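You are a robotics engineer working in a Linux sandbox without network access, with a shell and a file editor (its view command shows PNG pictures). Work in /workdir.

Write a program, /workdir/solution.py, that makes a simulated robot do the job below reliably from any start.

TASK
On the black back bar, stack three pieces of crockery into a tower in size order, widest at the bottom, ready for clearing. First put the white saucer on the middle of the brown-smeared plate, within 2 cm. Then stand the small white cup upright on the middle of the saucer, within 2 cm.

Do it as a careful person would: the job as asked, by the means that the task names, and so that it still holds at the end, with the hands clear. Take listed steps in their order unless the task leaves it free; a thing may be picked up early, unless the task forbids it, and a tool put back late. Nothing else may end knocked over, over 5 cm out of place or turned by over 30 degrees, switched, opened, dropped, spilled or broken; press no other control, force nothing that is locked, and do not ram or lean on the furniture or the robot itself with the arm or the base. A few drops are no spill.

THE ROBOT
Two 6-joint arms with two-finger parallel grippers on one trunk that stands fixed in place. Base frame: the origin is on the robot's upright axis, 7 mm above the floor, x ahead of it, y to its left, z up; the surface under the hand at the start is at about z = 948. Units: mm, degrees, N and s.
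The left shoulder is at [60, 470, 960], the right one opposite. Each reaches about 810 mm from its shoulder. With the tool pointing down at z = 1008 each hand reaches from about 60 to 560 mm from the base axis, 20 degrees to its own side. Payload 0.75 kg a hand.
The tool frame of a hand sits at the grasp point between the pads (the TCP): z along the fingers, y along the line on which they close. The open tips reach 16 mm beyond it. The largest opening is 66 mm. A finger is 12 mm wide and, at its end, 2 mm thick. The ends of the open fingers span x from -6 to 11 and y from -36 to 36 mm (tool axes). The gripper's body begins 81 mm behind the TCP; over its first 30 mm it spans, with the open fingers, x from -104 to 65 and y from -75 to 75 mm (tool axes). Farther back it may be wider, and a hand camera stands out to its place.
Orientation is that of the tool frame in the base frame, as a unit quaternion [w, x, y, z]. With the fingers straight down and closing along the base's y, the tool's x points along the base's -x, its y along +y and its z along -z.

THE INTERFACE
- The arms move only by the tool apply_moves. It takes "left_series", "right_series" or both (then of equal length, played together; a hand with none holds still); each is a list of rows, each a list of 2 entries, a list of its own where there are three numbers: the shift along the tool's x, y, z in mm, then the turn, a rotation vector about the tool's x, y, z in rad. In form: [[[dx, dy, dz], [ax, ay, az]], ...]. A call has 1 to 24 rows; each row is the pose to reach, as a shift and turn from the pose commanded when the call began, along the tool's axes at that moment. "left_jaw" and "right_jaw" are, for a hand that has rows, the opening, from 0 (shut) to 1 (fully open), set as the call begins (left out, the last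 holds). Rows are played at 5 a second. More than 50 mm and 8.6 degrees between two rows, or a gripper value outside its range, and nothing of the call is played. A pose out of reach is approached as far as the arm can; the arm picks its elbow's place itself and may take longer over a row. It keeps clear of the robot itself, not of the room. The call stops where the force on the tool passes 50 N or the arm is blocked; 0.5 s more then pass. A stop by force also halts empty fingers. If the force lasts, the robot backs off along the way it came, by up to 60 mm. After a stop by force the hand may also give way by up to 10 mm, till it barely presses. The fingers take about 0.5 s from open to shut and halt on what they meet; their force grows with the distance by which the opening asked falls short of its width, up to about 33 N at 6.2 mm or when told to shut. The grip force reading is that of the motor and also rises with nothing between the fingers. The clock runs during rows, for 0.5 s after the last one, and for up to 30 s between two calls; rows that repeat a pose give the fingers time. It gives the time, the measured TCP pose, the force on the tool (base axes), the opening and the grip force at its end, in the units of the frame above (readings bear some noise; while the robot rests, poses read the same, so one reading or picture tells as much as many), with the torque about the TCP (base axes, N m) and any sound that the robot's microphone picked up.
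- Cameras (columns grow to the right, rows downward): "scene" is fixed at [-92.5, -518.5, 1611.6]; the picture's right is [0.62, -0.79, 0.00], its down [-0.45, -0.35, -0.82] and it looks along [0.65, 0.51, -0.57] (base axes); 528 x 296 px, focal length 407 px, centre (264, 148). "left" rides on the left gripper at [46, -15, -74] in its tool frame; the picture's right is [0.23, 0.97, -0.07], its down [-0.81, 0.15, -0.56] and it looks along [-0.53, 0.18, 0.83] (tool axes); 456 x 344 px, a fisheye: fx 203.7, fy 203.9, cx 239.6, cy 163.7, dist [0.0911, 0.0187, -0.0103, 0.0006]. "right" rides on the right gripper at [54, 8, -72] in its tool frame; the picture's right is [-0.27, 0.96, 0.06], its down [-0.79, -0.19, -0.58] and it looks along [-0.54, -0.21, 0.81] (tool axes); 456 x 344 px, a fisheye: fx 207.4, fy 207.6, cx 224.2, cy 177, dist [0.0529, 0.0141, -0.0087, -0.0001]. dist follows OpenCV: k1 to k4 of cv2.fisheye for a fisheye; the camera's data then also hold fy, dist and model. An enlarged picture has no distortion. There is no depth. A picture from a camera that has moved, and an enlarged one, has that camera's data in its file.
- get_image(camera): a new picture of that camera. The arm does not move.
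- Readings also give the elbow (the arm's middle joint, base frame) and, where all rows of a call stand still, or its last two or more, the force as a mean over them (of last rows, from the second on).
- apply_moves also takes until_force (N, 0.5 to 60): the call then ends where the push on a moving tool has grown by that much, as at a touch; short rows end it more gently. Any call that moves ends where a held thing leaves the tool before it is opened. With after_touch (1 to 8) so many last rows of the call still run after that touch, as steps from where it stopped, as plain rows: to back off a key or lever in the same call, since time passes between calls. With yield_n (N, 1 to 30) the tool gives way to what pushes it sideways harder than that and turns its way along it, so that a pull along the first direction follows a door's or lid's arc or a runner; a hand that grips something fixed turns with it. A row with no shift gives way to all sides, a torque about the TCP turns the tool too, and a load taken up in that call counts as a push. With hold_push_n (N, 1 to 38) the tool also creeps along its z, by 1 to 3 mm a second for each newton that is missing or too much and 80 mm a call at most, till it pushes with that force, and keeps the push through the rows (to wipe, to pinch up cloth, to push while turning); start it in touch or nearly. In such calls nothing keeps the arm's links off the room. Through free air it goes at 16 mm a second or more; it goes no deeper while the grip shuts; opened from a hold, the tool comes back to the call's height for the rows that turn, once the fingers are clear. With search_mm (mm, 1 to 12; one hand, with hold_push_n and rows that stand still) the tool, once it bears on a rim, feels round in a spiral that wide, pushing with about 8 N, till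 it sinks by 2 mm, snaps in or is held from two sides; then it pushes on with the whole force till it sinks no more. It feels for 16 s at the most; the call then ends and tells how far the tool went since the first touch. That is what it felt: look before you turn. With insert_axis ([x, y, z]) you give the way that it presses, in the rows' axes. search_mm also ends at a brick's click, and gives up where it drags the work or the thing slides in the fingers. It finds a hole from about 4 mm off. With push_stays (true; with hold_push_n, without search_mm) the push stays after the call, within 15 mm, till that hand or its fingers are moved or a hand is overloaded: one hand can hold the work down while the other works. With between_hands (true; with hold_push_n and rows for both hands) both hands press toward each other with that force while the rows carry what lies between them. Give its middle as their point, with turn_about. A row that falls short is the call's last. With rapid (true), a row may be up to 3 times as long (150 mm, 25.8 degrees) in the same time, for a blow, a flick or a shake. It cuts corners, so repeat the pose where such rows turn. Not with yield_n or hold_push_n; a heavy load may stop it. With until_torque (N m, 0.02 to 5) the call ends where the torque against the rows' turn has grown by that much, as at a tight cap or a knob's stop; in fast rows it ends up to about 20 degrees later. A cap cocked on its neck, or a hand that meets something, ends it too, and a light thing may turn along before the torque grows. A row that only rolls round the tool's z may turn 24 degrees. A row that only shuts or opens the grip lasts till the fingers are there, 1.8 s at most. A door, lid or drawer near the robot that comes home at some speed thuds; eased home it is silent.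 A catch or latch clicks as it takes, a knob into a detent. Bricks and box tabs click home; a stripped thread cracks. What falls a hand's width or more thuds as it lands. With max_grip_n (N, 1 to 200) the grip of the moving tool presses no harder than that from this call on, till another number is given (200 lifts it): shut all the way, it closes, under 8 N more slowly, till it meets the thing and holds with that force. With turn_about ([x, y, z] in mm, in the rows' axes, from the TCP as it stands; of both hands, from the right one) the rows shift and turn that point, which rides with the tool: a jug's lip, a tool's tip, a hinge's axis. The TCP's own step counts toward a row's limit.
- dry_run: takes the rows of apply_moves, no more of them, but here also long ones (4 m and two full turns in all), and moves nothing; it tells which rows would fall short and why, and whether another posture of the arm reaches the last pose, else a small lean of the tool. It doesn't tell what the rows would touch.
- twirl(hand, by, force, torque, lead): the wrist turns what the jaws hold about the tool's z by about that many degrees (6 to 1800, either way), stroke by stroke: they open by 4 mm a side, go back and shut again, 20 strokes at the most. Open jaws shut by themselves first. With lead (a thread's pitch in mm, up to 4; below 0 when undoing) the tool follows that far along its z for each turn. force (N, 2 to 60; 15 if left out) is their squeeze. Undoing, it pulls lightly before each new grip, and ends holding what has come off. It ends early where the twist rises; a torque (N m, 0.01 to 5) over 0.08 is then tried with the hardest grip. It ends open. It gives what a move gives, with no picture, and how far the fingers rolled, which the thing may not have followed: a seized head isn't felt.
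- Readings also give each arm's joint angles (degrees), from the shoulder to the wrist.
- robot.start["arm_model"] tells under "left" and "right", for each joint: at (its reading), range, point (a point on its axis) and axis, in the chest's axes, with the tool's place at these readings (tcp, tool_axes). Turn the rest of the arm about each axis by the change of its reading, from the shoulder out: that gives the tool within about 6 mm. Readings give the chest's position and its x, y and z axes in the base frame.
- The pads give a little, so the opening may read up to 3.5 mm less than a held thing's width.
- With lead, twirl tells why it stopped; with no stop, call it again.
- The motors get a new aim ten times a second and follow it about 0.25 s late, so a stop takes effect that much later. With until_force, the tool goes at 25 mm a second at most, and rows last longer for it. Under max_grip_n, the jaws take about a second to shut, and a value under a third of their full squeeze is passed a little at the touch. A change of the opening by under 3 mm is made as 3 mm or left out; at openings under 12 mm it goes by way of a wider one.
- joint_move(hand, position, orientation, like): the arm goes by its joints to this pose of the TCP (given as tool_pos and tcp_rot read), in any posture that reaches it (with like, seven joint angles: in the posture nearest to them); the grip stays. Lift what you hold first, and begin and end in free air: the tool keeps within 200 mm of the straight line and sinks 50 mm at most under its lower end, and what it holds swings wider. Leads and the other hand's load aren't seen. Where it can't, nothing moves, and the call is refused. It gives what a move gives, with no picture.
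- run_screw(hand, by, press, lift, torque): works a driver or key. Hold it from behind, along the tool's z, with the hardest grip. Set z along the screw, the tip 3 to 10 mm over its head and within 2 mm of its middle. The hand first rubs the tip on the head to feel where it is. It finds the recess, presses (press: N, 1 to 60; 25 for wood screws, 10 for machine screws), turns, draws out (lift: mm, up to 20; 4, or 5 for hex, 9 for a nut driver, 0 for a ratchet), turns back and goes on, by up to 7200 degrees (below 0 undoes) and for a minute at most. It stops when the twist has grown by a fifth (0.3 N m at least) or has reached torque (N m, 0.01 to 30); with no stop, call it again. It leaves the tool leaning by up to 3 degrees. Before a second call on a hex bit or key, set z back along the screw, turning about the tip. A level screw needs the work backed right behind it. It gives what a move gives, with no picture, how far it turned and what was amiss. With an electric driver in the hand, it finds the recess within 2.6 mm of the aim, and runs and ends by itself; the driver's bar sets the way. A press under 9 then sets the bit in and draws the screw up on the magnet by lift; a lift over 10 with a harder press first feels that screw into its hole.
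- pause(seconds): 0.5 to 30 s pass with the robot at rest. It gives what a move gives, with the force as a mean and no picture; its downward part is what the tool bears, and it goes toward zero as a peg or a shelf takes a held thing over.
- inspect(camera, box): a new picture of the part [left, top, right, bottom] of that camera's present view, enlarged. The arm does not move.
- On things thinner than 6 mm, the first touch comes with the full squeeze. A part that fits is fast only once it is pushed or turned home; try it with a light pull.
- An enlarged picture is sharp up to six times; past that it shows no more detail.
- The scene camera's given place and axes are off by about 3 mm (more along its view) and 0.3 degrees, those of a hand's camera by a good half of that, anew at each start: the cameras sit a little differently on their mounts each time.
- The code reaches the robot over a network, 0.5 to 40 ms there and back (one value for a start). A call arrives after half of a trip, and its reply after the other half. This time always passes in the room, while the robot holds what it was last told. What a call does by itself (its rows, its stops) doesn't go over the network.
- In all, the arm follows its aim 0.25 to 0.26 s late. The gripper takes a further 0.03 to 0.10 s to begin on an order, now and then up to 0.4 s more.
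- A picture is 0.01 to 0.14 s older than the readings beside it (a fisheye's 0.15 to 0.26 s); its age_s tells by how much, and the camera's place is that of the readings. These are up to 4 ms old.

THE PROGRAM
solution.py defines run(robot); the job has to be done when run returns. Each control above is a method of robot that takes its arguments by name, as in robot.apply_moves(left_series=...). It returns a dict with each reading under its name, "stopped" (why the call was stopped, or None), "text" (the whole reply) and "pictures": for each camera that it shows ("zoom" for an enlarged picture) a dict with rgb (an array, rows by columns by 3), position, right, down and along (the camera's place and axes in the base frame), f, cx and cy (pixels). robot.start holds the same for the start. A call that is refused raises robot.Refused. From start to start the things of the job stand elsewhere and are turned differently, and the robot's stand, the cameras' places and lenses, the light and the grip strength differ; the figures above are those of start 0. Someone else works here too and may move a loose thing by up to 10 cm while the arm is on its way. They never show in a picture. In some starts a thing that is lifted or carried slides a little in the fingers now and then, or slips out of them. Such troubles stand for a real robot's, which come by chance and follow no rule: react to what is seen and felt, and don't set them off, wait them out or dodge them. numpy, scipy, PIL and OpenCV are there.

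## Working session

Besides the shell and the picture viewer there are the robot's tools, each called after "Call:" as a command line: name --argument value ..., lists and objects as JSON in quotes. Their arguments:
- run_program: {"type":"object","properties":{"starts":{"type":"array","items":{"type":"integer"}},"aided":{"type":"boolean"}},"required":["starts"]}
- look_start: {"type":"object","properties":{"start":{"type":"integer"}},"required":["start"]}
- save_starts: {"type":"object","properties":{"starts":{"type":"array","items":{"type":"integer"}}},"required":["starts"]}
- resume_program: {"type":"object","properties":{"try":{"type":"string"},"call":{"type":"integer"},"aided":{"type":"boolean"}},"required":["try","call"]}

Start 0 reads:
time: 0.0
left_tool_pos: [279.9, 77.8, 1154.5]
left_tcp_rot: [-0.003, 0.0, 1.0, 0.006]
left_wrist_force: [-2.2, 2.0, -3.6]
left_wrist_torque: [-0.08, -0.04, 0.01]
left_grip_width: 65.9
left_finger_force: 0.0
left_joint angles: [60.7, 29.8, 0.0, 27.3, 0.0, 123.7, 60.7]
left_elbow: [157.8, 295.0, 1190.7]
right_tool_pos: [305.2, -180.5, 1154.5]
right_tcp_rot: [-0.004, 0.0, 1.0, -0.005]
right_wrist_force: [-0.5, -0.3, -0.2]
right_wrist_torque: [0.01, -0.03, -0.03]
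right_grip_width: 65.9
right_finger_force: 0.0
right_joint angles: [49.7, 8.1, 0.0, 61.3, 0.0, 111.4, 49.6]
right_elbow: [126.2, -393.2, 1249.0]
chest position: [0.0, 0.3, 960.0]
chest axes: [[1.0, 0.0, 0.0], [0.0, 1.0, 0.0], [0.0, 0.0, 1.0]]
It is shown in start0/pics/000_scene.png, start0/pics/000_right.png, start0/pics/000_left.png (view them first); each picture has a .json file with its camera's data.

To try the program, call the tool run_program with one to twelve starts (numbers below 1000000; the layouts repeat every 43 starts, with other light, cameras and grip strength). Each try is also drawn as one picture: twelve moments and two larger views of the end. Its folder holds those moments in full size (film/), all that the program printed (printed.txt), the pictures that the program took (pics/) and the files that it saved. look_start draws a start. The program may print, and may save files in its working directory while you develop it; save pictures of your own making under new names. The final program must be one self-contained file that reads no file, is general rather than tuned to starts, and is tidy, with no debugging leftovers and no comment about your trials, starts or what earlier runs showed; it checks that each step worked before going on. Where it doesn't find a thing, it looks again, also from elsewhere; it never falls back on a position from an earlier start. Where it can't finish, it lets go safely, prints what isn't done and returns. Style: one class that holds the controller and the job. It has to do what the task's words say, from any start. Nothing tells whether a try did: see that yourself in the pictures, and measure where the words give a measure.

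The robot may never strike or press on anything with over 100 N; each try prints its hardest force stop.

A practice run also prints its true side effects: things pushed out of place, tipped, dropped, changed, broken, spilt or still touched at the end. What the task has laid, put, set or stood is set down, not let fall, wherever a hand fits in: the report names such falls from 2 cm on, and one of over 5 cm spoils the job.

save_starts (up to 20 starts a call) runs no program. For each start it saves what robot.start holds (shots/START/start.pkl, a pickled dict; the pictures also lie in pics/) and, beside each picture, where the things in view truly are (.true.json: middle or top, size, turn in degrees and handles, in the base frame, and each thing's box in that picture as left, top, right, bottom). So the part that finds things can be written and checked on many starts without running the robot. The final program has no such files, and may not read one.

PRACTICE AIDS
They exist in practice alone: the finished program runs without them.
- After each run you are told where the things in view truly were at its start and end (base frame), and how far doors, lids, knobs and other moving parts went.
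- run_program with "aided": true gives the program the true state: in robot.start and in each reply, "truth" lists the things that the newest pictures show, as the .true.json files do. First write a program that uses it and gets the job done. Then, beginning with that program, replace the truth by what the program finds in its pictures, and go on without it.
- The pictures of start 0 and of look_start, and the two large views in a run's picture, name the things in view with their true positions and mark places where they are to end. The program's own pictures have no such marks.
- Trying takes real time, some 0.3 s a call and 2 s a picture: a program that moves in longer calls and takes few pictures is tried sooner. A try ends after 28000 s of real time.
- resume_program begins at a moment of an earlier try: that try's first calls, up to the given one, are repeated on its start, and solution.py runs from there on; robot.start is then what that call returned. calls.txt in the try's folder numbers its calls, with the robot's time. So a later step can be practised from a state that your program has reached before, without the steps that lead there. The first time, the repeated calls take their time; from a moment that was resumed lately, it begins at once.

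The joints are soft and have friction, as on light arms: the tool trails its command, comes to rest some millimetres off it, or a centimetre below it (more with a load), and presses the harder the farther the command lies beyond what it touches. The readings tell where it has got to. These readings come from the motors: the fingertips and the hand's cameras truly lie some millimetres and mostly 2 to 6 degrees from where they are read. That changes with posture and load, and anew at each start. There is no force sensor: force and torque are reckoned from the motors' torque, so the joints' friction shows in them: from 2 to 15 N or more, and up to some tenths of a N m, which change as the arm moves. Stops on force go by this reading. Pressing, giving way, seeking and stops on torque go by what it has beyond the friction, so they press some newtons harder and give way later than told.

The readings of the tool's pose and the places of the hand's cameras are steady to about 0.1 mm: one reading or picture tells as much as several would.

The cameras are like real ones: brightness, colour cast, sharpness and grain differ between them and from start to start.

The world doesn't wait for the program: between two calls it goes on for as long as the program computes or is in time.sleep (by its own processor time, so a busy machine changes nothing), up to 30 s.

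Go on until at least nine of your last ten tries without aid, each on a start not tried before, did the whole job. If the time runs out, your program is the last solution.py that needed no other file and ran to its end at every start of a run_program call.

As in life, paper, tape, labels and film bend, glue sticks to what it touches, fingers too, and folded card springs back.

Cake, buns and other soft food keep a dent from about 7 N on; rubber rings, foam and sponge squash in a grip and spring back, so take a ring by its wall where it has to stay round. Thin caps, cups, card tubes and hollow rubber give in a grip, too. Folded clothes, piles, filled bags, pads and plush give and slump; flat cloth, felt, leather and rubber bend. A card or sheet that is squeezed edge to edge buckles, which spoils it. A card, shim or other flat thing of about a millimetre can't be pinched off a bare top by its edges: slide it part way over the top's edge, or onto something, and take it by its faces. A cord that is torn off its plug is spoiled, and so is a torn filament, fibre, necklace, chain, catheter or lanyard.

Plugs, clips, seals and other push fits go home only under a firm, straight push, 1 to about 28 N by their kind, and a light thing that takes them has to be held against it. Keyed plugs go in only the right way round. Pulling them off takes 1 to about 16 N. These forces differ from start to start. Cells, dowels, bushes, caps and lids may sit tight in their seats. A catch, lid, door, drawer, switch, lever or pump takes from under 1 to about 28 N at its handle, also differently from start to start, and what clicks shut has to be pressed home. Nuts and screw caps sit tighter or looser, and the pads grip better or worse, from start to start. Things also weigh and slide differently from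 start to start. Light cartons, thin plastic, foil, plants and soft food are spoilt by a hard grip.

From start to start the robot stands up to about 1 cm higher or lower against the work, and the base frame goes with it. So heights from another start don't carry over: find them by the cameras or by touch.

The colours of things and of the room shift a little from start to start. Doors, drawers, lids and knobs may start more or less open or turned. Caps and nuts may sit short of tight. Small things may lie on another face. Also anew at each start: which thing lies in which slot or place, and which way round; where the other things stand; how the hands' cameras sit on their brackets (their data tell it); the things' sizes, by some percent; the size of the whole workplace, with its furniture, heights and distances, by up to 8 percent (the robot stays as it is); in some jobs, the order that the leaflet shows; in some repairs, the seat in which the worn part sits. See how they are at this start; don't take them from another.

```bash
cd /workdir; ls -laR . | head -50; cat start0/pics/*.json; nproc; python3 -c "import cv2, scipy, numpy; print(cv2.__version__, scipy.__version__, numpy.__version__)"
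```

```text
.:
total 16
drwxr-xr-x  4 agent agent 4096 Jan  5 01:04 .
drwxr-xr-x 22 root  root  4096 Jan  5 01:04 ..
drwxr-xr-x  2 agent agent 4096 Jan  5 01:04 pics
drwxr-xr-x  3 agent agent 4096 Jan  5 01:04 start0

./pics:
total 8
drwxr-xr-x 2 agent agent 4096 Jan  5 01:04 .
drwxr-xr-x 4 agent agent 4096 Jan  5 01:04 ..

./start0:
total 12
drwxr-xr-x 3 agent agent 4096 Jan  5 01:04 .
drwxr-xr-x 4 agent agent 4096 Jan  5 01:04 ..
drwxr-xr-x 2 agent agent 4096 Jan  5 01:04 pics

./start0/pics:
total 704
drwxr-xr-x 2 agent agent   4096 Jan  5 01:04 .
drwxr-xr-x 3 agent agent   4096 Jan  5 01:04 ..
-rw-r--r-- 1 agent agent    270 Jan  1  1970 000_left.json
-rw-r--r-- 1 agent agent 249947 Jan  1  1970 000_left.png
-rw-r--r-- 1 agent agent    275 Jan  1  1970 000_right.json
-rw-r--r-- 1 agent agent 227916 Jan  1  1970 000_right.png
-rw-r--r-- 1 agent agent    197 Jan  1  1970 000_scene.json
-rw-r--r-- 1 agent agent 215692 Jan  1  1970 000_scene.png
{"position": [234.6, 63.0, 1227.5], "right": [-0.2311, 0.9697, 0.0802], "down": [0.8179, 0.1489, 0.5558], "along": [0.527, 0.1941, -0.8274], "f": 203.7, "cx": 239.6, "cy": 163.7, "fy": 203.9, "dist": [0.0911, 0.0187, -0.0103, 0.0006], "model": "fisheye", "age_s": 0.208}{"position": [251.7, -171.8, 1226.9], "right": [0.274, 0.9586, -0.0771], "down": [0.7994, -0.1824, 0.5725], "along": [0.5348, -0.2184, -0.8163], "f": 207.4, "cx": 224.2, "cy": 177.0, "fy": 207.6, "dist": [0.0529, 0.0141, -0.0087, -0.0001], "model": "fisheye", "age_s": 0.229}{"position": [-92.5, -518.5, 1611.6], "right": [0.6193, -0.7851, 0.0], "down": [-0.4474, -0.3529, -0.8218], "along": [0.6452, 0.5089, -0.5698], "f": 406.6, "cx": 264.0, "cy": 148.0, "age_s": 0.024}2
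4.12.0 1.16.1 2.3.5
```

View /workdir/start0/pics/000_scene.png

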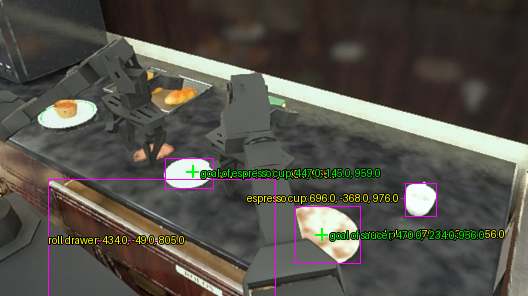

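View /workdir/start0/pics/000_right.png

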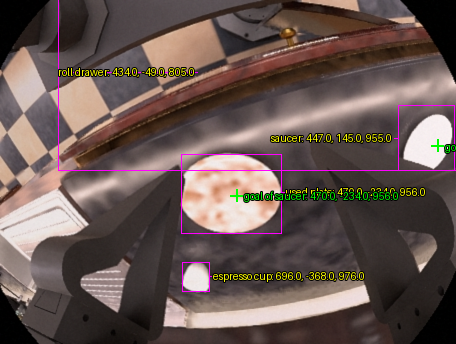

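View /workdir/start0/pics/000_left.png

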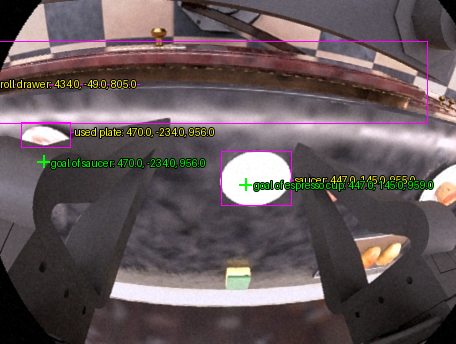

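Call:
save_starts --starts '[0,1,2,3,4,5,6,7,8,9,10,11,12,13,14,15,16,17,18,19]'

```text
shots/0: start.pkl, pics/000_scene.true.json, pics/000_right.true.json, pics/000_left.true.json
shots/1: start.pkl, pics/000_scene.true.json, pics/000_right.true.json, pics/000_left.true.json
shots/2: start.pkl, pics/000_scene.true.json, pics/000_right.true.json, pics/000_left.true.json
shots/3: start.pkl, pics/000_scene.true.json, pics/000_right.true.json, pics/000_left.true.json
shots/4: start.pkl, pics/000_scene.true.json, pics/000_right.true.json, pics/000_left.true.json
shots/5: start.pkl, pics/000_scene.true.json, pics/000_right.true.json, pics/000_left.true.json
shots/6: start.pkl, pics/000_scene.true.json, pics/000_right.true.json, pics/000_left.true.json
shots/7: start.pkl, pics/000_scene.true.json, pics/000_right.true.json, pics/000_left.true.json
shots/8: start.pkl, pics/000_scene.true.json, pics/000_right.true.json, pics/000_left.true.json
shots/9: start.pkl, pics/000_scene.true.json, pics/000_right.true.json, pics/000_left.true.json
shots/10: start.pkl, pics/000_scene.true.json, pics/000_right.true.json, pics/000_left.true.json
shots/11: start.pkl, pics/000_scene.true.json, pics/000_right.true.json, pics/000_left.true.json
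shots/12: start.pkl, pics/000_scene.true.json, pics/000_right.true.json, pics/000_left.true.json
shots/13: start.pkl, pics/000_scene.true.json, pics/000_right.true.json, pics/000_left.true.json
shots/14: start.pkl, pics/000_scene.true.json, pics/000_right.true.json, pics/000_left.true.json
shots/15: start.pkl, pics/000_scene.true.json, pics/000_right.true.json, pics/000_left.true.json
shots/16: start.pkl, pics/000_scene.true.json, pics/000_right.true.json, pics/000_left.true.json
shots/17: start.pkl, pics/000_scene.true.json, pics/000_right.true.json, pics/000_left.true.json
shots/18: start.pkl, pics/000_scene.true.json, pics/000_right.true.json, pics/000_left.true.json
shots/19: start.pkl, pics/000_scene.true.json, pics/000_right.true.json, pics/000_left.true.json
```

Call:
save_starts --starts '[20,21,22,23,24,25,26,27,28,29,30,31,32,33,34,35,36,37,38,39]'

```text
shots/20: start.pkl, pics/000_scene.true.json, pics/000_right.true.json, pics/000_left.true.json
shots/21: start.pkl, pics/000_scene.true.json, pics/000_right.true.json, pics/000_left.true.json
shots/22: start.pkl, pics/000_scene.true.json, pics/000_right.true.json, pics/000_left.true.json
shots/23: start.pkl, pics/000_scene.true.json, pics/000_right.true.json, pics/000_left.true.json
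shots/24: start.pkl, pics/000_scene.true.json, pics/000_right.true.json, pics/000_left.true.json
shots/25: start.pkl, pics/000_scene.true.json, pics/000_right.true.json, pics/000_left.true.json
shots/26: start.pkl, pics/000_scene.true.json, pics/000_right.true.json, pics/000_left.true.json
shots/27: start.pkl, pics/000_scene.true.json, pics/000_right.true.json, pics/000_left.true.json
shots/28: start.pkl, pics/000_scene.true.json, pics/000_right.true.json, pics/000_left.true.json
shots/29: start.pkl, pics/000_scene.true.json, pics/000_right.true.json, pics/000_left.true.json
shots/30: start.pkl, pics/000_scene.true.json, pics/000_right.true.json, pics/000_left.true.json
shots/31: start.pkl, pics/000_scene.true.json, pics/000_right.true.json, pics/000_left.true.json
shots/32: start.pkl, pics/000_scene.true.json, pics/000_right.true.json, pics/000_left.true.json
shots/33: start.pkl, pics/000_scene.true.json, pics/000_right.true.json, pics/000_left.true.json
shots/34: start.pkl, pics/000_scene.true.json, pics/000_right.true.json, pics/000_left.true.json
shots/35: start.pkl, pics/000_scene.true.json, pics/000_right.true.json, pics/000_left.true.json
shots/36: start.pkl, pics/000_scene.true.json, pics/000_right.true.json, pics/000_left.true.json
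shots/37: start.pkl, pics/000_scene.true.json, pics/000_right.true.json, pics/000_left.true.json
shots/38: start.pkl, pics/000_scene.true.json, pics/000_right.true.json, pics/000_left.true.json
shots/39: start.pkl, pics/000_scene.true.json, pics/000_right.true.json, pics/000_left.true.json
```

```bash
cd /workdir; ls shots/0 shots/0/pics; cat shots/0/pics/*.true.json; python3 -c "
import pickle
d=pickle.load(open('shots/0/start.pkl','rb'))
for k,v in d.items():
    if k!='pictures': print(k,':',v)
for k,v in d['pictures'].items():
    print(k,{a:(b if a!='rgb' else b.shape) for a,b in v.items()})
"
```

```text
shots/0:
pics
start.pkl

shots/0/pics:
000_left.json
000_left.png
000_left.true.json
000_right.json
000_right.png
000_right.true.json
000_scene.json
000_scene.png
000_scene.true.json
{"time_s": 0.0, "things": [{"name": "saucer", "centre": [447.0, 145.0, 955.0], "size": [123.0, 123.0, 13.0], "yaw": -34.0, "tilt": 0, "foot_top_z": [948.0, 961.0], "box": [221, 151, 291, 205]}, {"name": "used plate", "top": [470.0, -234.0, 956.0], "size": [64.0, 64.0], "yaw": -35.0}, {"name": "espresso cup", "centre": [696.0, -368.0, 976.0], "size": [86.0, 64.0, 55.0], "yaw": 10.0, "tilt": 0, "foot_top_z": [948.0, 1004.0]}, {"name": "used plate", "centre": [470.0, -234.0, 956.0], "size": [174.0, 174.0, 15.0], "yaw": 145.0, "tilt": 0, "foot_top_z": [948.0, 963.0], "box": [21, 122, 70, 147]}, {"name": "roll drawer", "centre": [434.0, -49.0, 805.0], "handles": [[241.0, -67.0, 811.0]], "moves": "slides", "axis": [-1.0, -0.09, 0.0], "now": 67.3, "shut_open": [0.0, 374.0], "box": [-19, 41, 427, 123]}]}{"time_s": 0.0, "things": [{"name": "saucer", "centre": [447.0, 145.0, 955.0], "size": [123.0, 123.0, 13.0], "yaw": -34.0, "tilt": 0, "foot_top_z": [948.0, 961.0], "box": [398, 105, 454, 170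]}, {"name": "used plate", "top": [470.0, -234.0, 956.0], "size": [64.0, 64.0], "yaw": -35.0}, {"name": "espresso cup", "centre": [696.0, -368.0, 976.0], "size": [86.0, 64.0, 55.0], "yaw": 10.0, "tilt": 0, "foot_top_z": [948.0, 1004.0], "box": [182, 262, 209, 291]}, {"name": "used plate", "centre": [470.0, -234.0, 956.0], "size": [174.0, 174.0, 15.0], "yaw": 145.0, "tilt": 0, "foot_top_z": [948.0, 963.0], "box": [181, 154, 281, 233]}, {"name": "roll drawer", "centre": [434.0, -49.0, 805.0], "handles": [[241.0, -67.0, 811.0]], "moves": "slides", "axis": [-1.0, -0.09, 0.0], "now": 67.3, "shut_open": [0.0, 374.0], "box": [58, -21, 477, 170]}]}{"time_s": 0.0, "things": [{"name": "saucer", "centre": [447.0, 145.0, 955.0], "size": [123.0, 123.0, 13.0], "yaw": -34.0, "tilt": 0, "foot_top_z": [948.0, 961.0], "box": [165, 158, 213, 188]}, {"name": "used plate", "top": [470.0, -234.0, 956.0], "size": [64.0, 64.0], "yaw": -35.0}, {"name": "espresso cup", "centre": [696.0, -368.0, 976.0], "size": [86.0, 64.0, 55.0], "yaw": 10.0, "tilt": 0, "foot_top_z": [948.0, 1004.0], "box": [405, 183, 436, 216]}, {"name": "used plate", "centre": [470.0, -234.0, 956.0], "size": [174.0, 174.0, 15.0], "yaw": 145.0, "tilt": 0, "foot_top_z": [948.0, 963.0], "box": [295, 206, 360, 263]}, {"name": "roll drawer", "centre": [434.0, -49.0, 805.0], "handles": [[241.0, -67.0, 811.0]], "moves": "slides", "axis": [-1.0, -0.09, 0.0], "now": 67.3, "shut_open": [0.0, 374.0], "box": [48, 179, 275, 296]}]}stopped : None
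text : time: 0.0
left_tool_pos: [279.9, 77.8, 1154.5]
left_tcp_rot: [-0.003, 0.0, 1.0, 0.006]
left_wrist_force: [-2.2, 2.0, -3.6]
left_wrist_torque: [-0.08, -0.04, 0.01]
left_grip_width: 65.9
left_finger_force: 0.0
left_joint angles: [60.7, 29.8, 0.0, 27.3, 0.0, 123.7, 60.7]
left_elbow: [157.8, 295.0, 1190.7]
right_tool_pos: [305.2, -180.5, 1154.5]
right_tcp_rot: [-0.004, 0.0, 1.0, -0.005]
right_wrist_force: [-0.5, -0.3, -0.2]
right_wrist_torque: [0.01, -0.03, -0.03]
right_grip_width: 65.9
right_finger_force: 0.0
right_joint angles: [49.7, 8.1, 0.0, 61.3, 0.0, 111.4, 49.6]
right_elbow: [126.2, -393.2, 1249.0]
chest position: [0.0, 0.3, 960.0]
chest axes: [[1.0, 0.0, 0.0], [0.0, 1.0, 0.0], [0.0, 0.0, 1.0]]
time : 0.0
left_tool_pos : [279.9, 77.8, 1154.5]
left_tcp_rot : [-0.003, 0.0, 1.0, 0.006]
left_wrist_force : [-2.2, 2.0, -3.6]
left_wrist_torque : [-0.08, -0.04, 0.01]
left_grip_width : 65.9
left_finger_force : 0.0
left_joint angles : [60.7, 29.8, 0.0, 27.3, 0.0, 123.7, 60.7]
left_elbow : [157.8, 295.0, 1190.7]
right_tool_pos : [305.2, -180.5, 1154.5]
right_tcp_rot : [-0.004, 0.0, 1.0, -0.005]
right_wrist_force : [-0.5, -0.3, -0.2]
right_wrist_torque : [0.01, -0.03, -0.03]
right_grip_width : 65.9
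right_finger_force : 0.0
right_joint angles : [49.7, 8.1, 0.0, 61.3, 0.0, 111.4, 49.6]
right_elbow : [126.2, -393.2, 1249.0]
chest position : [0.0, 0.3, 960.0]
chest axes : [[1.0, 0.0, 0.0], [0.0, 1.0, 0.0], [0.0, 0.0, 1.0]]
arm_model : {'left': {'at': [60.72, 29.77, 0.0, 27.26, -0.01, 123.72, 60.68], 'range': [[-175.0, 175.0], [-104.0, 70.0], [0.0, 0.0], [2.0, 178.0], [-175.0, 175.0], [-105.0, 126.0], [-175.0, 175.0]], 'point': [[60.0, 470.0, -48.0], [60.0, 470.0, 0.0], [60.0, 470.0, 0.0], [158.1, 295.0, 230.8], [240.2, 148.6, 339.7], [281.2, 75.5, 394.1], [280.6, 76.7, 289.4]], 'axis': [[0.0, 0.0, -1.0], [0.8722, 0.4891, 0.0], [0.0, 0.0, 0.0], [0.8722, 0.4891, 0.0], [-0.4103, 0.7317, -0.5442], [0.8722, 0.4892, 0.0002], [0.0062, -0.0115, 0.9999]], 'slides': [False, False, False, False, False, False, False], 'tcp': [280.1, 77.8, 194.4], 'tool_axes': [[-1.0, -0.0003, 0.0054], [-0.0002, 0.9999, 0.0115], [-0.0054, 0.0115, -0.9999]]}, 'right': {'at': [49.72, 8.12, 0.0, 61.3, 0.02, 111.39, 49.65], 'range': [[-175.0, 175.0], [-104.0, 70.0], [0.0, 0.0], [2.0, 178.0], [-175.0, 175.0], [-105.0, 126.0], [-175.0, 175.0]], 'point': [[60.0, -470.0, -48.1], [60.0, -470.0, 0.0], [60.0, -470.0, 0.0], [125.5, -392.7, 288.6], [246.6, -249.9, 358.9], [307.1, -178.4, 394.0], [306.1, -179.5, 289.3]], 'axis': [[0.0, 0.0, 1.0], [-0.7629, 0.6465, 0.0], [0.0, 0.0, 0.0], [-0.7629, 0.6465, 0.0], [0.6053, 0.7142, 0.3515], [-0.763, 0.6464, 0.0004], [-0.0095, -0.0106, -0.9999]], 'slides': [False, False, False, False, False, False, False], 'tcp': [305.3, -180.5, 194.3], 'tool_axes': [[-1.0, -0.0006, 0.0087], [-0.0007, 0.9999, -0.0106], [-0.0087, -0.0106, -0.9999]]}}
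scene {'position': array([ -92.5, -518.5, 1611.6]), 'right': array([ 0.6193, -0.7851,  0.    ]), 'down': array([-0.4474, -0.3529, -0.8218]), 'along': array([ 0.6452,  0.5089, -0.5698]), 'f': 406.6, 'cx': 264.0, 'cy': 148.0, 'age_s': 0.024, 'rgb': (296, 528, 3)}
right {'position': array([ 251.7, -171.8, 1226.9]), 'right': array([ 0.274 ,  0.9586, -0.0771]), 'down': array([ 0.7994, -0.1824,  0.5725]), 'along': array([ 0.5348, -0.2184, -0.8163]), 'f': 207.4, 'cx': 224.2, 'cy': 177.0, 'fy': 207.6, 'dist': array([ 0.0529,  0.0141, -0.0087, -0.0001]), 'model': 'fisheye', 'age_s': 0.229, 'rgb': (344, 456, 3)}
left {'position': array([ 234.6,   63. , 1227.5]), 'right': array([-0.2311,  0.9697,  0.0802]), 'down': array([0.8179, 0.1489, 0.5558]), 'along': array([ 0.527 ,  0.1941, -0.8274]), 'f': 203.7, 'cx': 239.6, 'cy': 163.7, 'fy': 203.9, 'dist': array([ 0.0911,  0.0187, -0.0103,  0.0006]), 'model': 'fisheye', 'age_s': 0.208, 'rgb': (344, 456, 3)}
```

```bash
cd /workdir; cat > tab.py <<'E'
import json,pickle,glob,numpy as np
def truth(s):
    T={}
    for f in glob.glob(f'shots/{s}/pics/*.true.json'):
        for t in json.load(open(f))['things']:
            k=t['name']+('_top' if 'top' in t else '')
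            T[k]=t
    return T
if __name__=='__main__':
  for s in range(40):
    T=truth(s); d=pickle.load(open(f'shots/{s}/start.pkl','rb'))
    o=f'{s:2d} '
    for k in ['saucer','used plate','espresso cup']:
        t=T.get(k)
        o+=f"| {k[:3]} "+(' '.join(f'{v:4.0f}' for v in t['centre'][:2])+' s'+' '.join(f'{v:3.0f}' for v in t['size'])+f" y{t['yaw']:4.0f} z{t['foot_top_z'][0]:.0f} " if t else 'none')
    print(o,[k for k in T if k not in ['saucer','used plate','espresso cup','used plate_top','roll drawer']], np.round(d['left_tool_pos']),np.round(d['right_tool_pos']))
E
python3 tab.py
python3 -c "
import pickle,numpy as np
from PIL import Image
for g in range(4):
    ims=[pickle.load(open(f'shots/{s}/start.pkl','rb'))['pictures']['scene']['rgb'] for s in range(g*9,g*9+9)]
    Image.fromarray(np.vstack([np.hstack(ims[i*3:i*3+3]) for i in range(3)])).save(f'pics/sc{g}.png')
"
```

```text
 0 | sau  447  145 s123 123  13 y -34 z948 | use  470 -234 s174 174  15 y 145 z948 | esp  696 -368 s 86  64  55 y  10 z948  [] [ 280.   78. 1154.] [ 305. -180. 1154.]
 1 | sau  388  208 s121 121  12 y 130 z928 | use  521  -93 s170 170  15 y-133 z928 | esp  532 -253 s 84  62  54 y -10 z928  [] [ 308.  176. 1132.] [ 269. -109. 1133.]
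 2 | sau  559  239 s111 111  11 y 153 z863 | use  550  -22 s157 157  13 y-154 z863 | esp  626 -205 s 78  57  50 y   4 z863  ['sponge'] [ 318.  157. 1064.] [ 277.  -85. 1063.]
 3 | sau  492  354 s109 109  11 y 147 z845 | use  408   95 s155 155  13 y-100 z845 | esp  406 -174 s 76  57  49 y -12 z845  [] [ 339.  246. 1093.] [ 344.  -84. 1044.]
 4 | sau  531  366 s112 112  12 y  59 z861 | use  655  149 s158 158  14 y -99 z861 | esp  503  -49 s 78  58  50 y   8 z861  [] [ 314.  278. 1151.] [ 289.  -22. 1060.]
 5 | sau  638  564 s124 124  13 y  77 z956 | use none| esp  706  123 s 87  64  56 y -13 z956  [] [ 144.  720. 1161.] [ 300. -471. 1158.]
 6 | sau  475  264 s108 108  11 y 137 z843 | use  520   19 s152 152  13 y-158 z843 | esp  370 -168 s 75  56  48 y -10 z843  ['sponge', 'spare till roll'] [ 348.  233. 1083.] [ 325. -143. 1041.]
 7 | sau  421  137 s119 119  12 y  24 z920 | use  523 -139 s169 169  14 y-125 z920 | esp  712 -130 s 83  62  53 y   6 z920  [] [ 278.   84. 1124.] [ 312. -170. 1124.]
 8 | sau  469  191 s107 107  11 y 105 z830 | use  607  -60 s151 151  13 y-112 z830 | esp  507 -215 s 75  55  48 y -15 z830  [] [ 270.  108. 1094.] [ 318. -157. 1028.]
 9 | sau  384  420 s113 113  12 y -22 z879 | use  443  208 s159 159  14 y  16 z879 | esp  437  -74 s 79  58  51 y  21 z879  [] [ 282.  365. 1197.] [ 290.  -12. 1078.]
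10 | sau  360  278 s119 119  12 y 167 z924 | use  486  -52 s168 168  14 y-106 z924 | esp  509 -288 s 83  62  53 y  23 z924  [] [ 261.  128. 1128.] [ 258. -132. 1128.]
11 | sau  501  322 s113 113  12 y  35 z876 | use  414   17 s159 159  14 y -12 z876 | esp  585   17 s 79  58  51 y   2 z876  ['sponge'] [ 416.  345. 1078.] [ 289.  -33. 1077.]
12 | sau  419  352 s109 109  11 y-101 z835 | use  457   47 s154 154  13 y 149 z835 | esp  535 -210 s 76  56  49 y   8 z835  ['sponge'] [ 311.  169. 1102.] [ 275.  -94. 1066.]
13 | sau  292  129 s109 109  11 y-130 z847 | use  324 -109 s154 154  13 y 172 z847 | esp  497 -187 s 76  56  49 y  17 z847  ['sponge'] [ 335.  114. 1046.] [ 405. -270. 1047.]
14 | sau  468  522 s125 125  13 y  61 z975 | use  573  250 s177 177  15 y  79 z975 | esp  394   76 s 87  65  56 y -15 z975  [] [ 250.  336. 1185.] [ 300. -471. 1158.]
15 | sau  524  419 s122 122  13 y -12 z939 | use  526  230 s173 173  15 y  74 z939 | esp  530 -114 s 85  63  55 y -19 z939  [] [ 284.  380. 1191.] [ 300. -470. 1158.]
16 | sau  559  148 s120 120  12 y  78 z929 | use  486  -60 s170 170  14 y-147 z929 | esp  706 -292 s 84  62  54 y  10 z929  ['chicken pie', 'pie plate'] [ 262.  648. 1128.] [ 270. -108. 1134.]
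17 | sau  432  -81 s113 113  12 y -31 z883 | use  490 -265 s160 160  14 y -91 z883 | esp  615 -417 s 79  58  51 y   6 z883  ['chicken pie', 'pie plate'] [ 300.  470. 1158.] [ 284. -308. 1188.]
18 | sau  603  350 s125 125  13 y 101 z977 | use none| esp  615 -133 s 87  65  56 y -11 z977  [] [ 199.  702. 1178.] [ 300. -470. 1158.]
19 | sau  440  110 s108 108  11 y -56 z834 | use  421  -76 s153 153  13 y 103 z834 | esp  573 -191 s 75  56  48 y -10 z834  [] [ 283.   65. 1074.] [ 263. -123. 1082.]
20 | sau  399  245 s112 112  12 y 129 z861 | use  481    1 s158 158  13 y-128 z861 | esp  342 -176 s 78  58  50 y -15 z861  ['sponge'] [ 305.  181. 1125.] [ 273.  -98. 1061.]
21 | sau  520 -146 s124 124  13 y -76 z959 | use  610 -434 s175 175  15 y-137 z959 | esp  781 -624 s 86  64  55 y  -5 z959  ['chicken pie', 'pie plate'] [ 300.  470. 1157.] [ 254. -380. 1218.]
22 | sau  579  276 s121 121  13 y  41 z943 | use  546   58 s172 172  15 y-121 z943 | esp  417 -184 s 85  63  54 y   7 z943  [] [ 308.  177. 1149.] [ 281.  -72. 1149.]
23 | sau  411  258 s110 110  11 y -21 z855 | use  369   74 s156 156  13 y 137 z855 | esp  549 -196 s 77  57  49 y  -5 z855  ['sausage roll'] [ 358.  218. 1056.] [ 329. -130. 1055.]
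24 | sau  555  341 s111 111  11 y 110 z850 | use  588  102 s156 156  13 y  -8 z850 | esp  526 -152 s 77  57  50 y -15 z850  ['chicken pie', 'pie plate', 'microwave time dial', 'sausage roll'] [ 280.  760. 1040.] [ 285.  -54. 1049.]
25 | sau  568  222 s111 111  11 y 128 z859 | use  466  -32 s157 157  13 y -81 z859 | esp  664 -266 s 77  57  50 y  -3 z859  ['chicken pie', 'pie plate', 'sausage roll', 'savoury tray', 'microwave time dial', 'microwave start button'] [ 339.  706. 1049.] [ 359. -215. 1060.]
26 | sau  510  159 s123 123  13 y-148 z953 | use  680 -100 s174 174  15 y 116 z953 | esp  495 -334 s 86  64  55 y  13 z953  ['chicken pie', 'pie plate'] [ 300.  471. 1158.] [ 271. -103. 1160.]
27 | sau  569  238 s121 121  12 y-117 z935 | use  418 -136 s170 170  15 y 119 z935 | esp  743 -214 s 84  62  54 y  20 z935  ['chicken pie', 'pie plate'] [ 248.  663. 1137.] [ 281.  -75. 1139.]
28 | sau  396  350 s123 123  13 y -53 z954 | use  660  149 s174 174  15 y  41 z954 | esp  594  -30 s 86  64  55 y -14 z954  [] [ 302.  290. 1182.] [ 300. -470. 1158.]
29 | sau  486  115 s119 119  12 y 103 z919 | use  414 -207 s168 168  14 y -85 z919 | esp  574 -301 s 83  61  53 y  12 z919  [] [ 286.   52. 1122.] [ 290. -203. 1122.]
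30 | sau  425  126 s108 108  11 y  16 z827 | use  400  -54 s152 152  13 y 156 z827 | esp  553 -151 s 75  56  48 y  -7 z827  [] [ 267.  115. 1088.] [ 360. -214. 1050.]
31 | sau  368  272 s119 119  12 y -19 z919 | use  600  150 s168 168  14 y  14 z919 | esp  557  -83 s 83  62  53 y  21 z919  [] [ 292.  201. 1123.] [ 285.  -53. 1122.]
32 | sau  518  306 s112 112  12 y  64 z866 | use  459  -10 s159 159  14 y -11 z866 | esp  583 -236 s 78  58  50 y  -9 z866  ['chicken pie', 'pie plate', 'sausage roll', 'savoury tray'] [ 317.  728. 1053.] [ 262. -124. 1089.]
33 | sau  409  133 s111 111  11 y  93 z865 | use  356 -218 s157 157  13 y 180 z865 | esp  488 -362 s 77  57  50 y  -1 z865  ['chicken pie', 'pie plate', 'sausage roll', 'savoury tray'] [ 396.  471. 1061.] [ 374. -320. 1066.]
34 | sau  474   -2 s110 110  11 y 100 z846 | use  399 -172 s155 155  13 y -69 z846 | esp  628 -198 s 77  57  49 y  13 z846  ['chicken pie', 'pie plate', 'sausage roll', 'savoury tray'] [ 378.  646. 1031.] [ 356. -270. 1096.]
35 | sau  440  263 s110 110  11 y -35 z859 | use  386   80 s156 156  13 y  73 z859 | esp  553 -258 s 77  57  49 y -22 z859  [] [ 308.  176. 1060.] [ 270. -105. 1059.]
36 | sau  400  455 s109 109  11 y  -7 z853 | use  400  156 s154 154  13 y -97 z853 | esp  554    8 s 76  56  49 y  16 z853  ['sponge'] [ 316.  406. 1157.] [ 396. -470. 1036.]
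37 | sau  478  246 s108 108  11 y -99 z831 | use  413    3 s152 152  13 y  51 z831 | esp  654  -73 s 75  56  48 y  -3 z831  ['sponge'] [ 399.  254. 1030.] [ 335. -115. 1030.]
38 | sau  547  169 s119 119  12 y -88 z914 | use  381  -15 s168 168  14 y  81 z914 | esp  670  -75 s 83  62  53 y   1 z914  ['chicken pie', 'pie plate', 'sausage roll'] [ 316.  732. 1104.] [ 266. -115. 1141.]
39 | sau  577  158 s111 111  11 y   4 z861 | use  590  -72 s157 157  13 y-148 z861 | esp  624 -309 s 77  57  50 y -15 z861  ['chicken pie', 'pie plate', 'microwave start button', 'card drawer'] [ 356.  683. 1051.] [ 260. -128. 1093.]
```

View /workdir/pics/sc0.png

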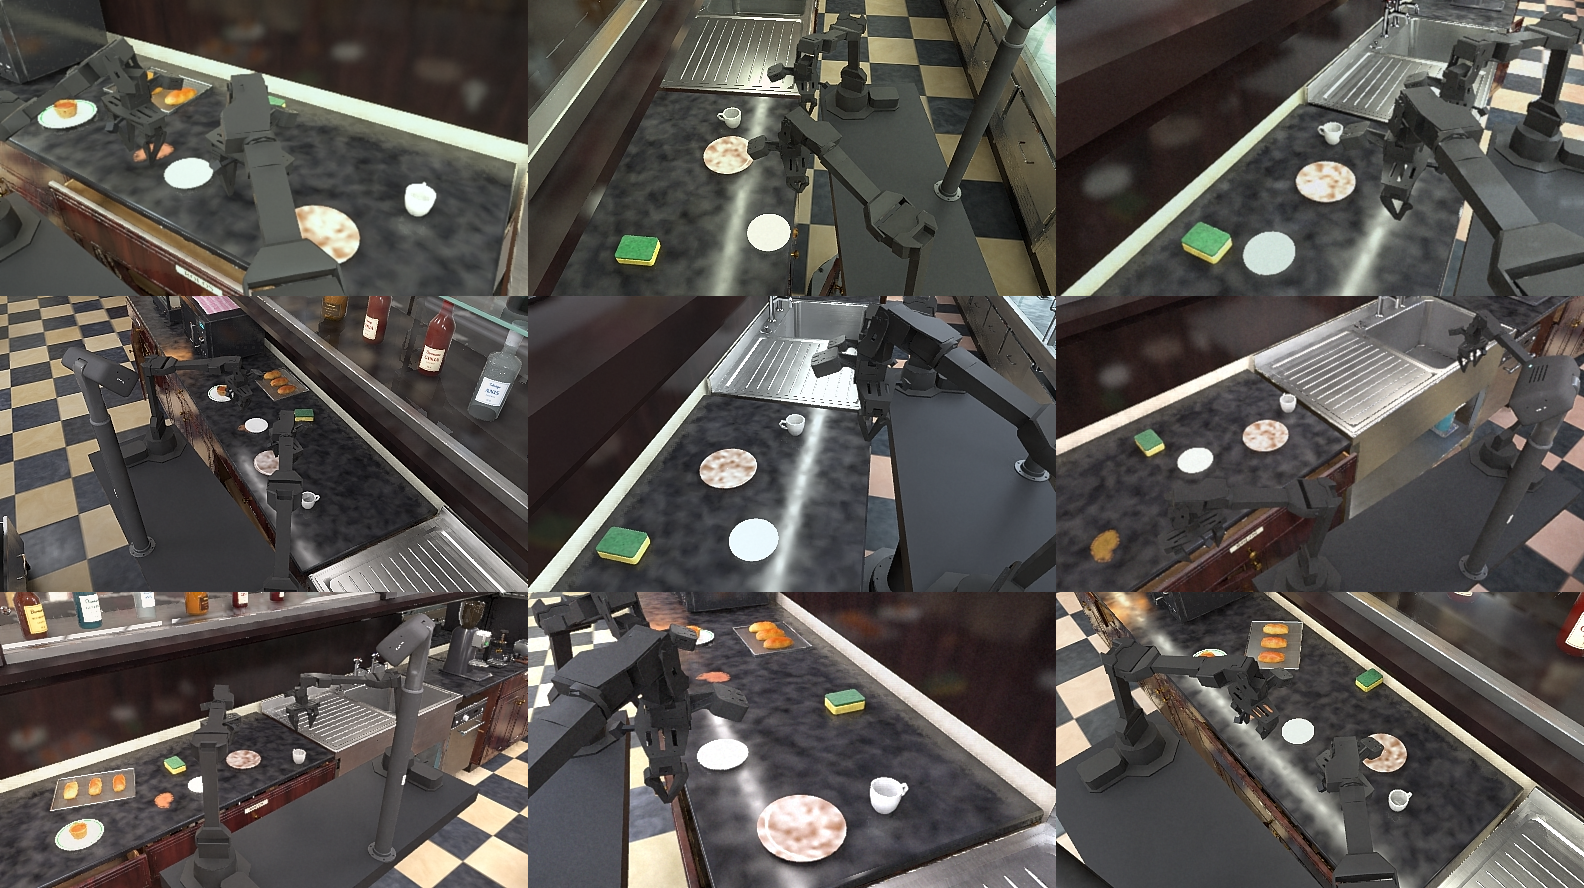

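View /workdir/pics/sc1.png

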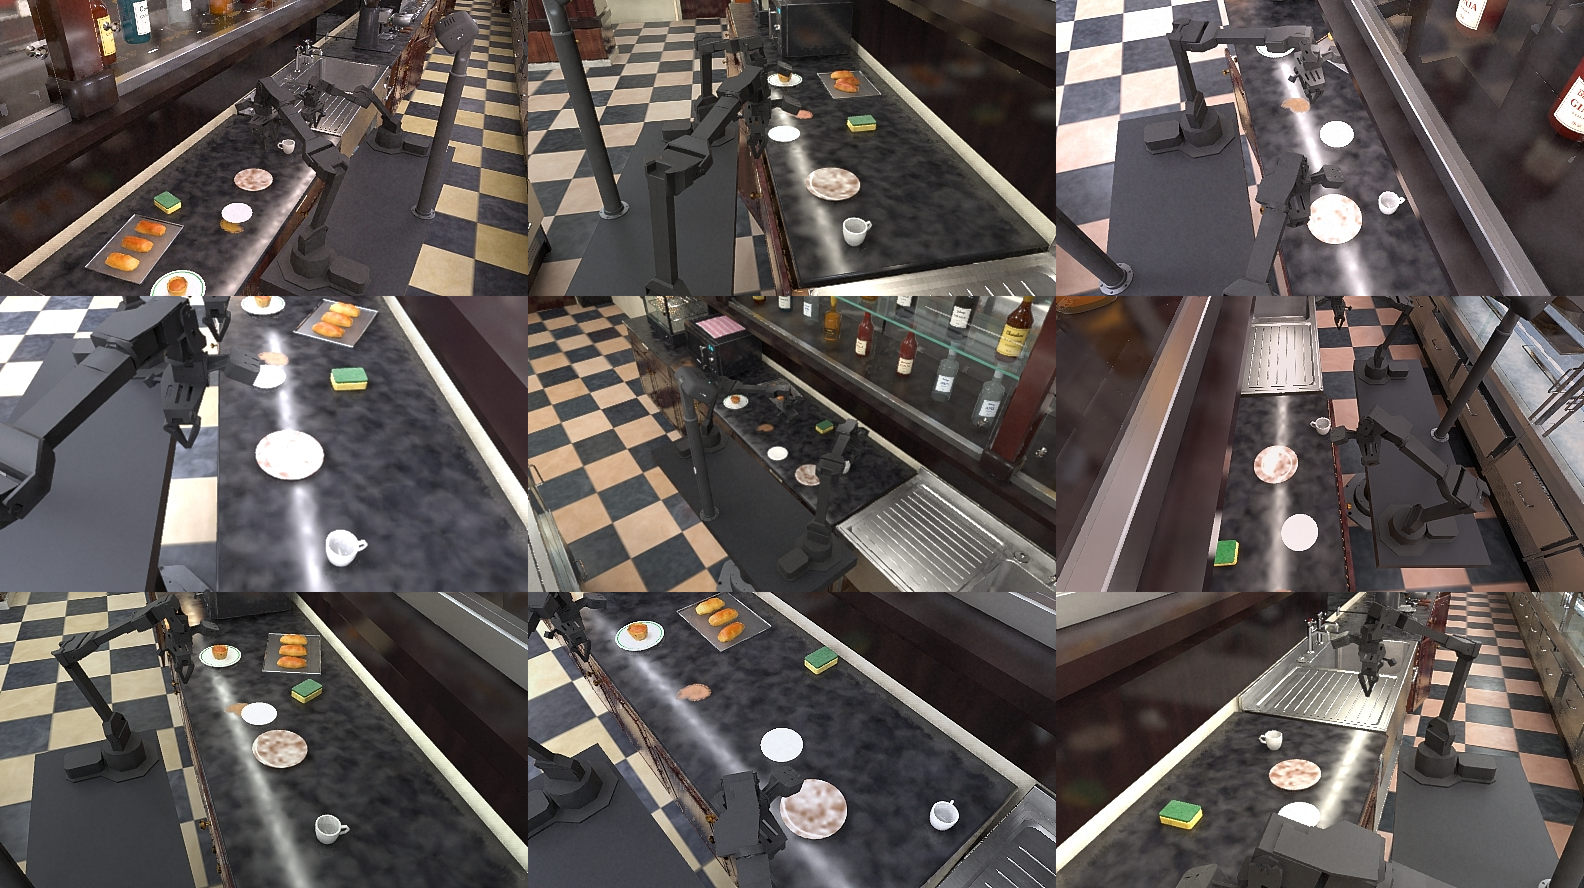

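View /workdir/pics/sc2.png

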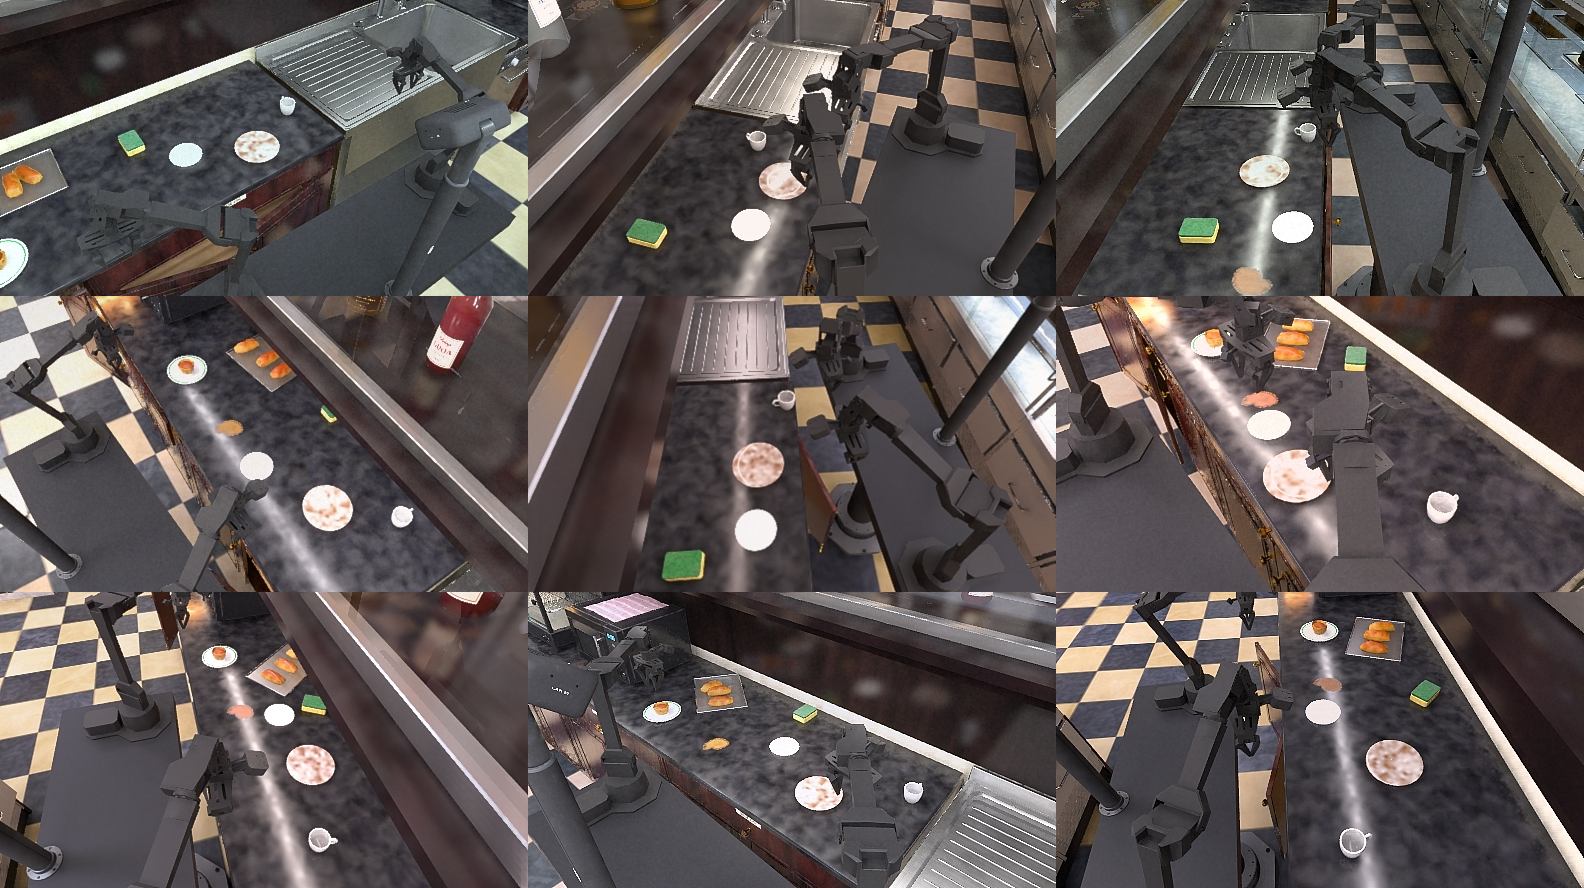

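View /workdir/pics/sc3.png

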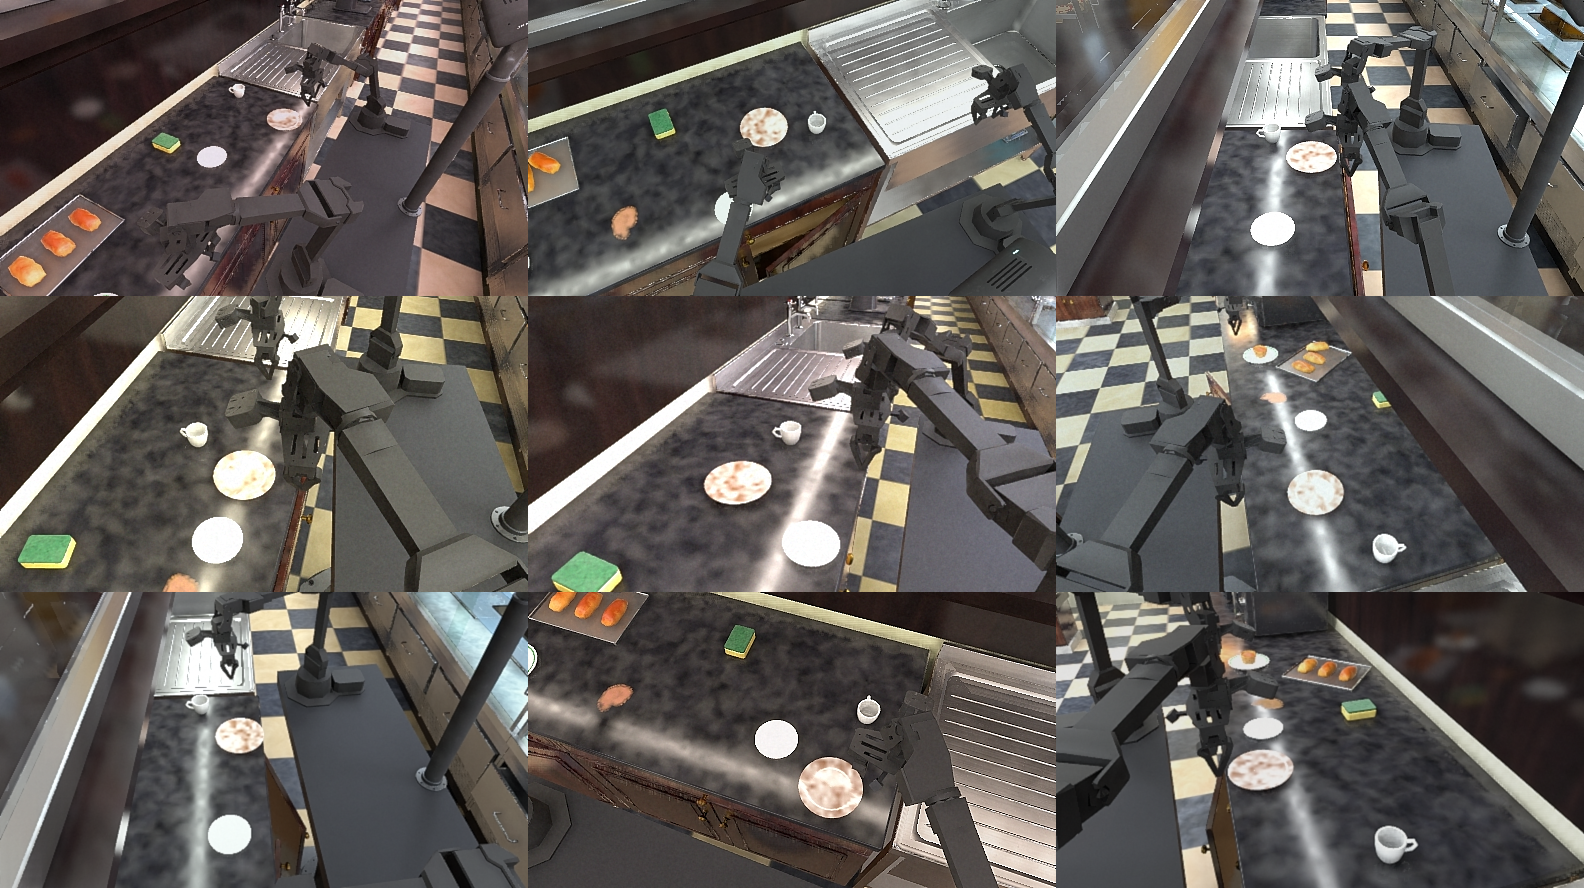

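```bash
cd /workdir; cat > base.py <<'E'
import numpy as np, cv2, pickle
from scipy.spatial.transform import Rotation as Rot
from PIL import Image

def unit(v):
    v=np.asarray(v,float); return v/np.linalg.norm(v,axis=-1,keepdims=True)
def project(c,P):
    d=np.asarray(P,float)-c['position']
    x,y,z=d@c['right'],d@c['down'],d@c['along']
    if c.get('model')=='fisheye':
        r=np.hypot(x,y)+1e-9; t=np.arctan2(r,z); k=c['dist']
        td=t*(1+k[0]*t**2+k[1]*t**4+k[2]*t**6+k[3]*t**8)
        return np.stack([c['cx']+c['f']*td*x/r,c['cy']+c['fy']*td*y/r],-1)
    return np.stack([c['cx']+c['f']*x/z,c['cy']+c.get('fy',c['f'])*y/z],-1)
def frame(az,tilt,roll=0):
    # z leans by tilt from straight down toward azimuth az
    R0=np.array([[-1,0,0],[0,1,0],[0,0,-1.]])
    return Rot.from_euler('z',az,degrees=True).as_matrix()@Rot.from_euler('y',-tilt,degrees=True).as_matrix()@R0@Rot.from_euler('z',roll,degrees=True).as_matrix()
class B:
    def __init__(s,robot):
        s.r=robot; s.last=robot.start; s.T={}; s.upd(robot.start); s.n=0
    def upd(s,o):
        if 'left_tool_pos' in o: s.last=o
        for t in o.get('truth',[]) or []:
            if 'centre' in t: s.T[t['name']]=t
        return o
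    def pose(s,h):
        q=s.last[h+'_tcp_rot']
        return np.array(s.last[h+'_tool_pos'],float),Rot.from_quat([q[1],q[2],q[3],q[0]]).as_matrix()
    def move(s,h,p,R=None,jaw=None,step=30,hold=0,**kw):
        p0,R0=s.pose(h)
        if R is None: R=R0
        d=R0.T@(np.array(p,float)-p0); w=Rot.from_matrix(R0.T@R).as_rotvec()
        n=int(max(1,np.ceil(np.linalg.norm(d)/step),np.ceil(np.degrees(np.linalg.norm(w))/7.5)))
        n=min(n,24-hold)
        rows=[[list(d*i/n),list(w*i/n)] for i in range(1,n+1)]
        rows+=[rows[-1]]*hold
        a={h+'_series':rows}
        if jaw is not None: a[h+'_jaw']=jaw
        o=s.upd(s.r.apply_moves(**a,**kw))
        p1,R1=s.pose(h)
        print('mv',h,np.round(p,1),'err',np.round(p1-p,1),np.round(np.degrees(Rot.from_matrix(R1@R.T).as_rotvec()),1),'F',o[h+'_wrist_force'],'w',o[h+'_grip_width'],o[h+'_finger_force'],'t',o['time'],o['stopped'])
        return o
    def zoom(s,cam,P,half):
        c=s.r.get_image(camera=cam)['pictures'][cam] if cam!='scene' else s.r.start['pictures']['scene']
        u=project(c,P)
        return s.upd(s.r.inspect(camera=cam,box=[int(u[0]-half),int(u[1]-half*.75),int(u[0]+half),int(u[1]+half*.75)]))
E
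cat > e1.py <<'E'
def run(robot):
    b=B(robot)
    print(robot.start['truth'])
    S=np.array(b.T['saucer']['centre']); C=np.array(b.T['espresso cup']['centre']); P=np.array(b.T['used plate']['centre'])
    z=b.T['saucer']['foot_top_z'][0]
    o=b.zoom('scene',S,44); print(o['text'],{k:(v if k!='rgb' else v.shape) for k,v in o['pictures']['zoom'].items()})
    b.zoom('scene',C,44); b.zoom('scene',P,50)
    for h,X,sh in (('left',S,[60,470]),('right',C,[60,-470])):
        d=unit(np.r_[X[:2]-sh,0]); az=np.degrees(np.arctan2(d[1],d[0]))
        o=b.move(h,X-d*100+[0,0,120],frame(az,40)); print(o['text'],list(o['pictures']))
        b.move(h,X-d*100+[0,0,50],frame(az,55))
        b.zoom(h,X,70)
        b.move(h,X-d*90+[0,0,60],frame(az,50,90 if h=='left' else 0),jaw=0.4)
        b.zoom(h,X,70)
        b.zoom('scene',b.pose(h)[0]+[0,0,40],100)
E
cat base.py e1.py > solution.py
```

```text
(no output)
```

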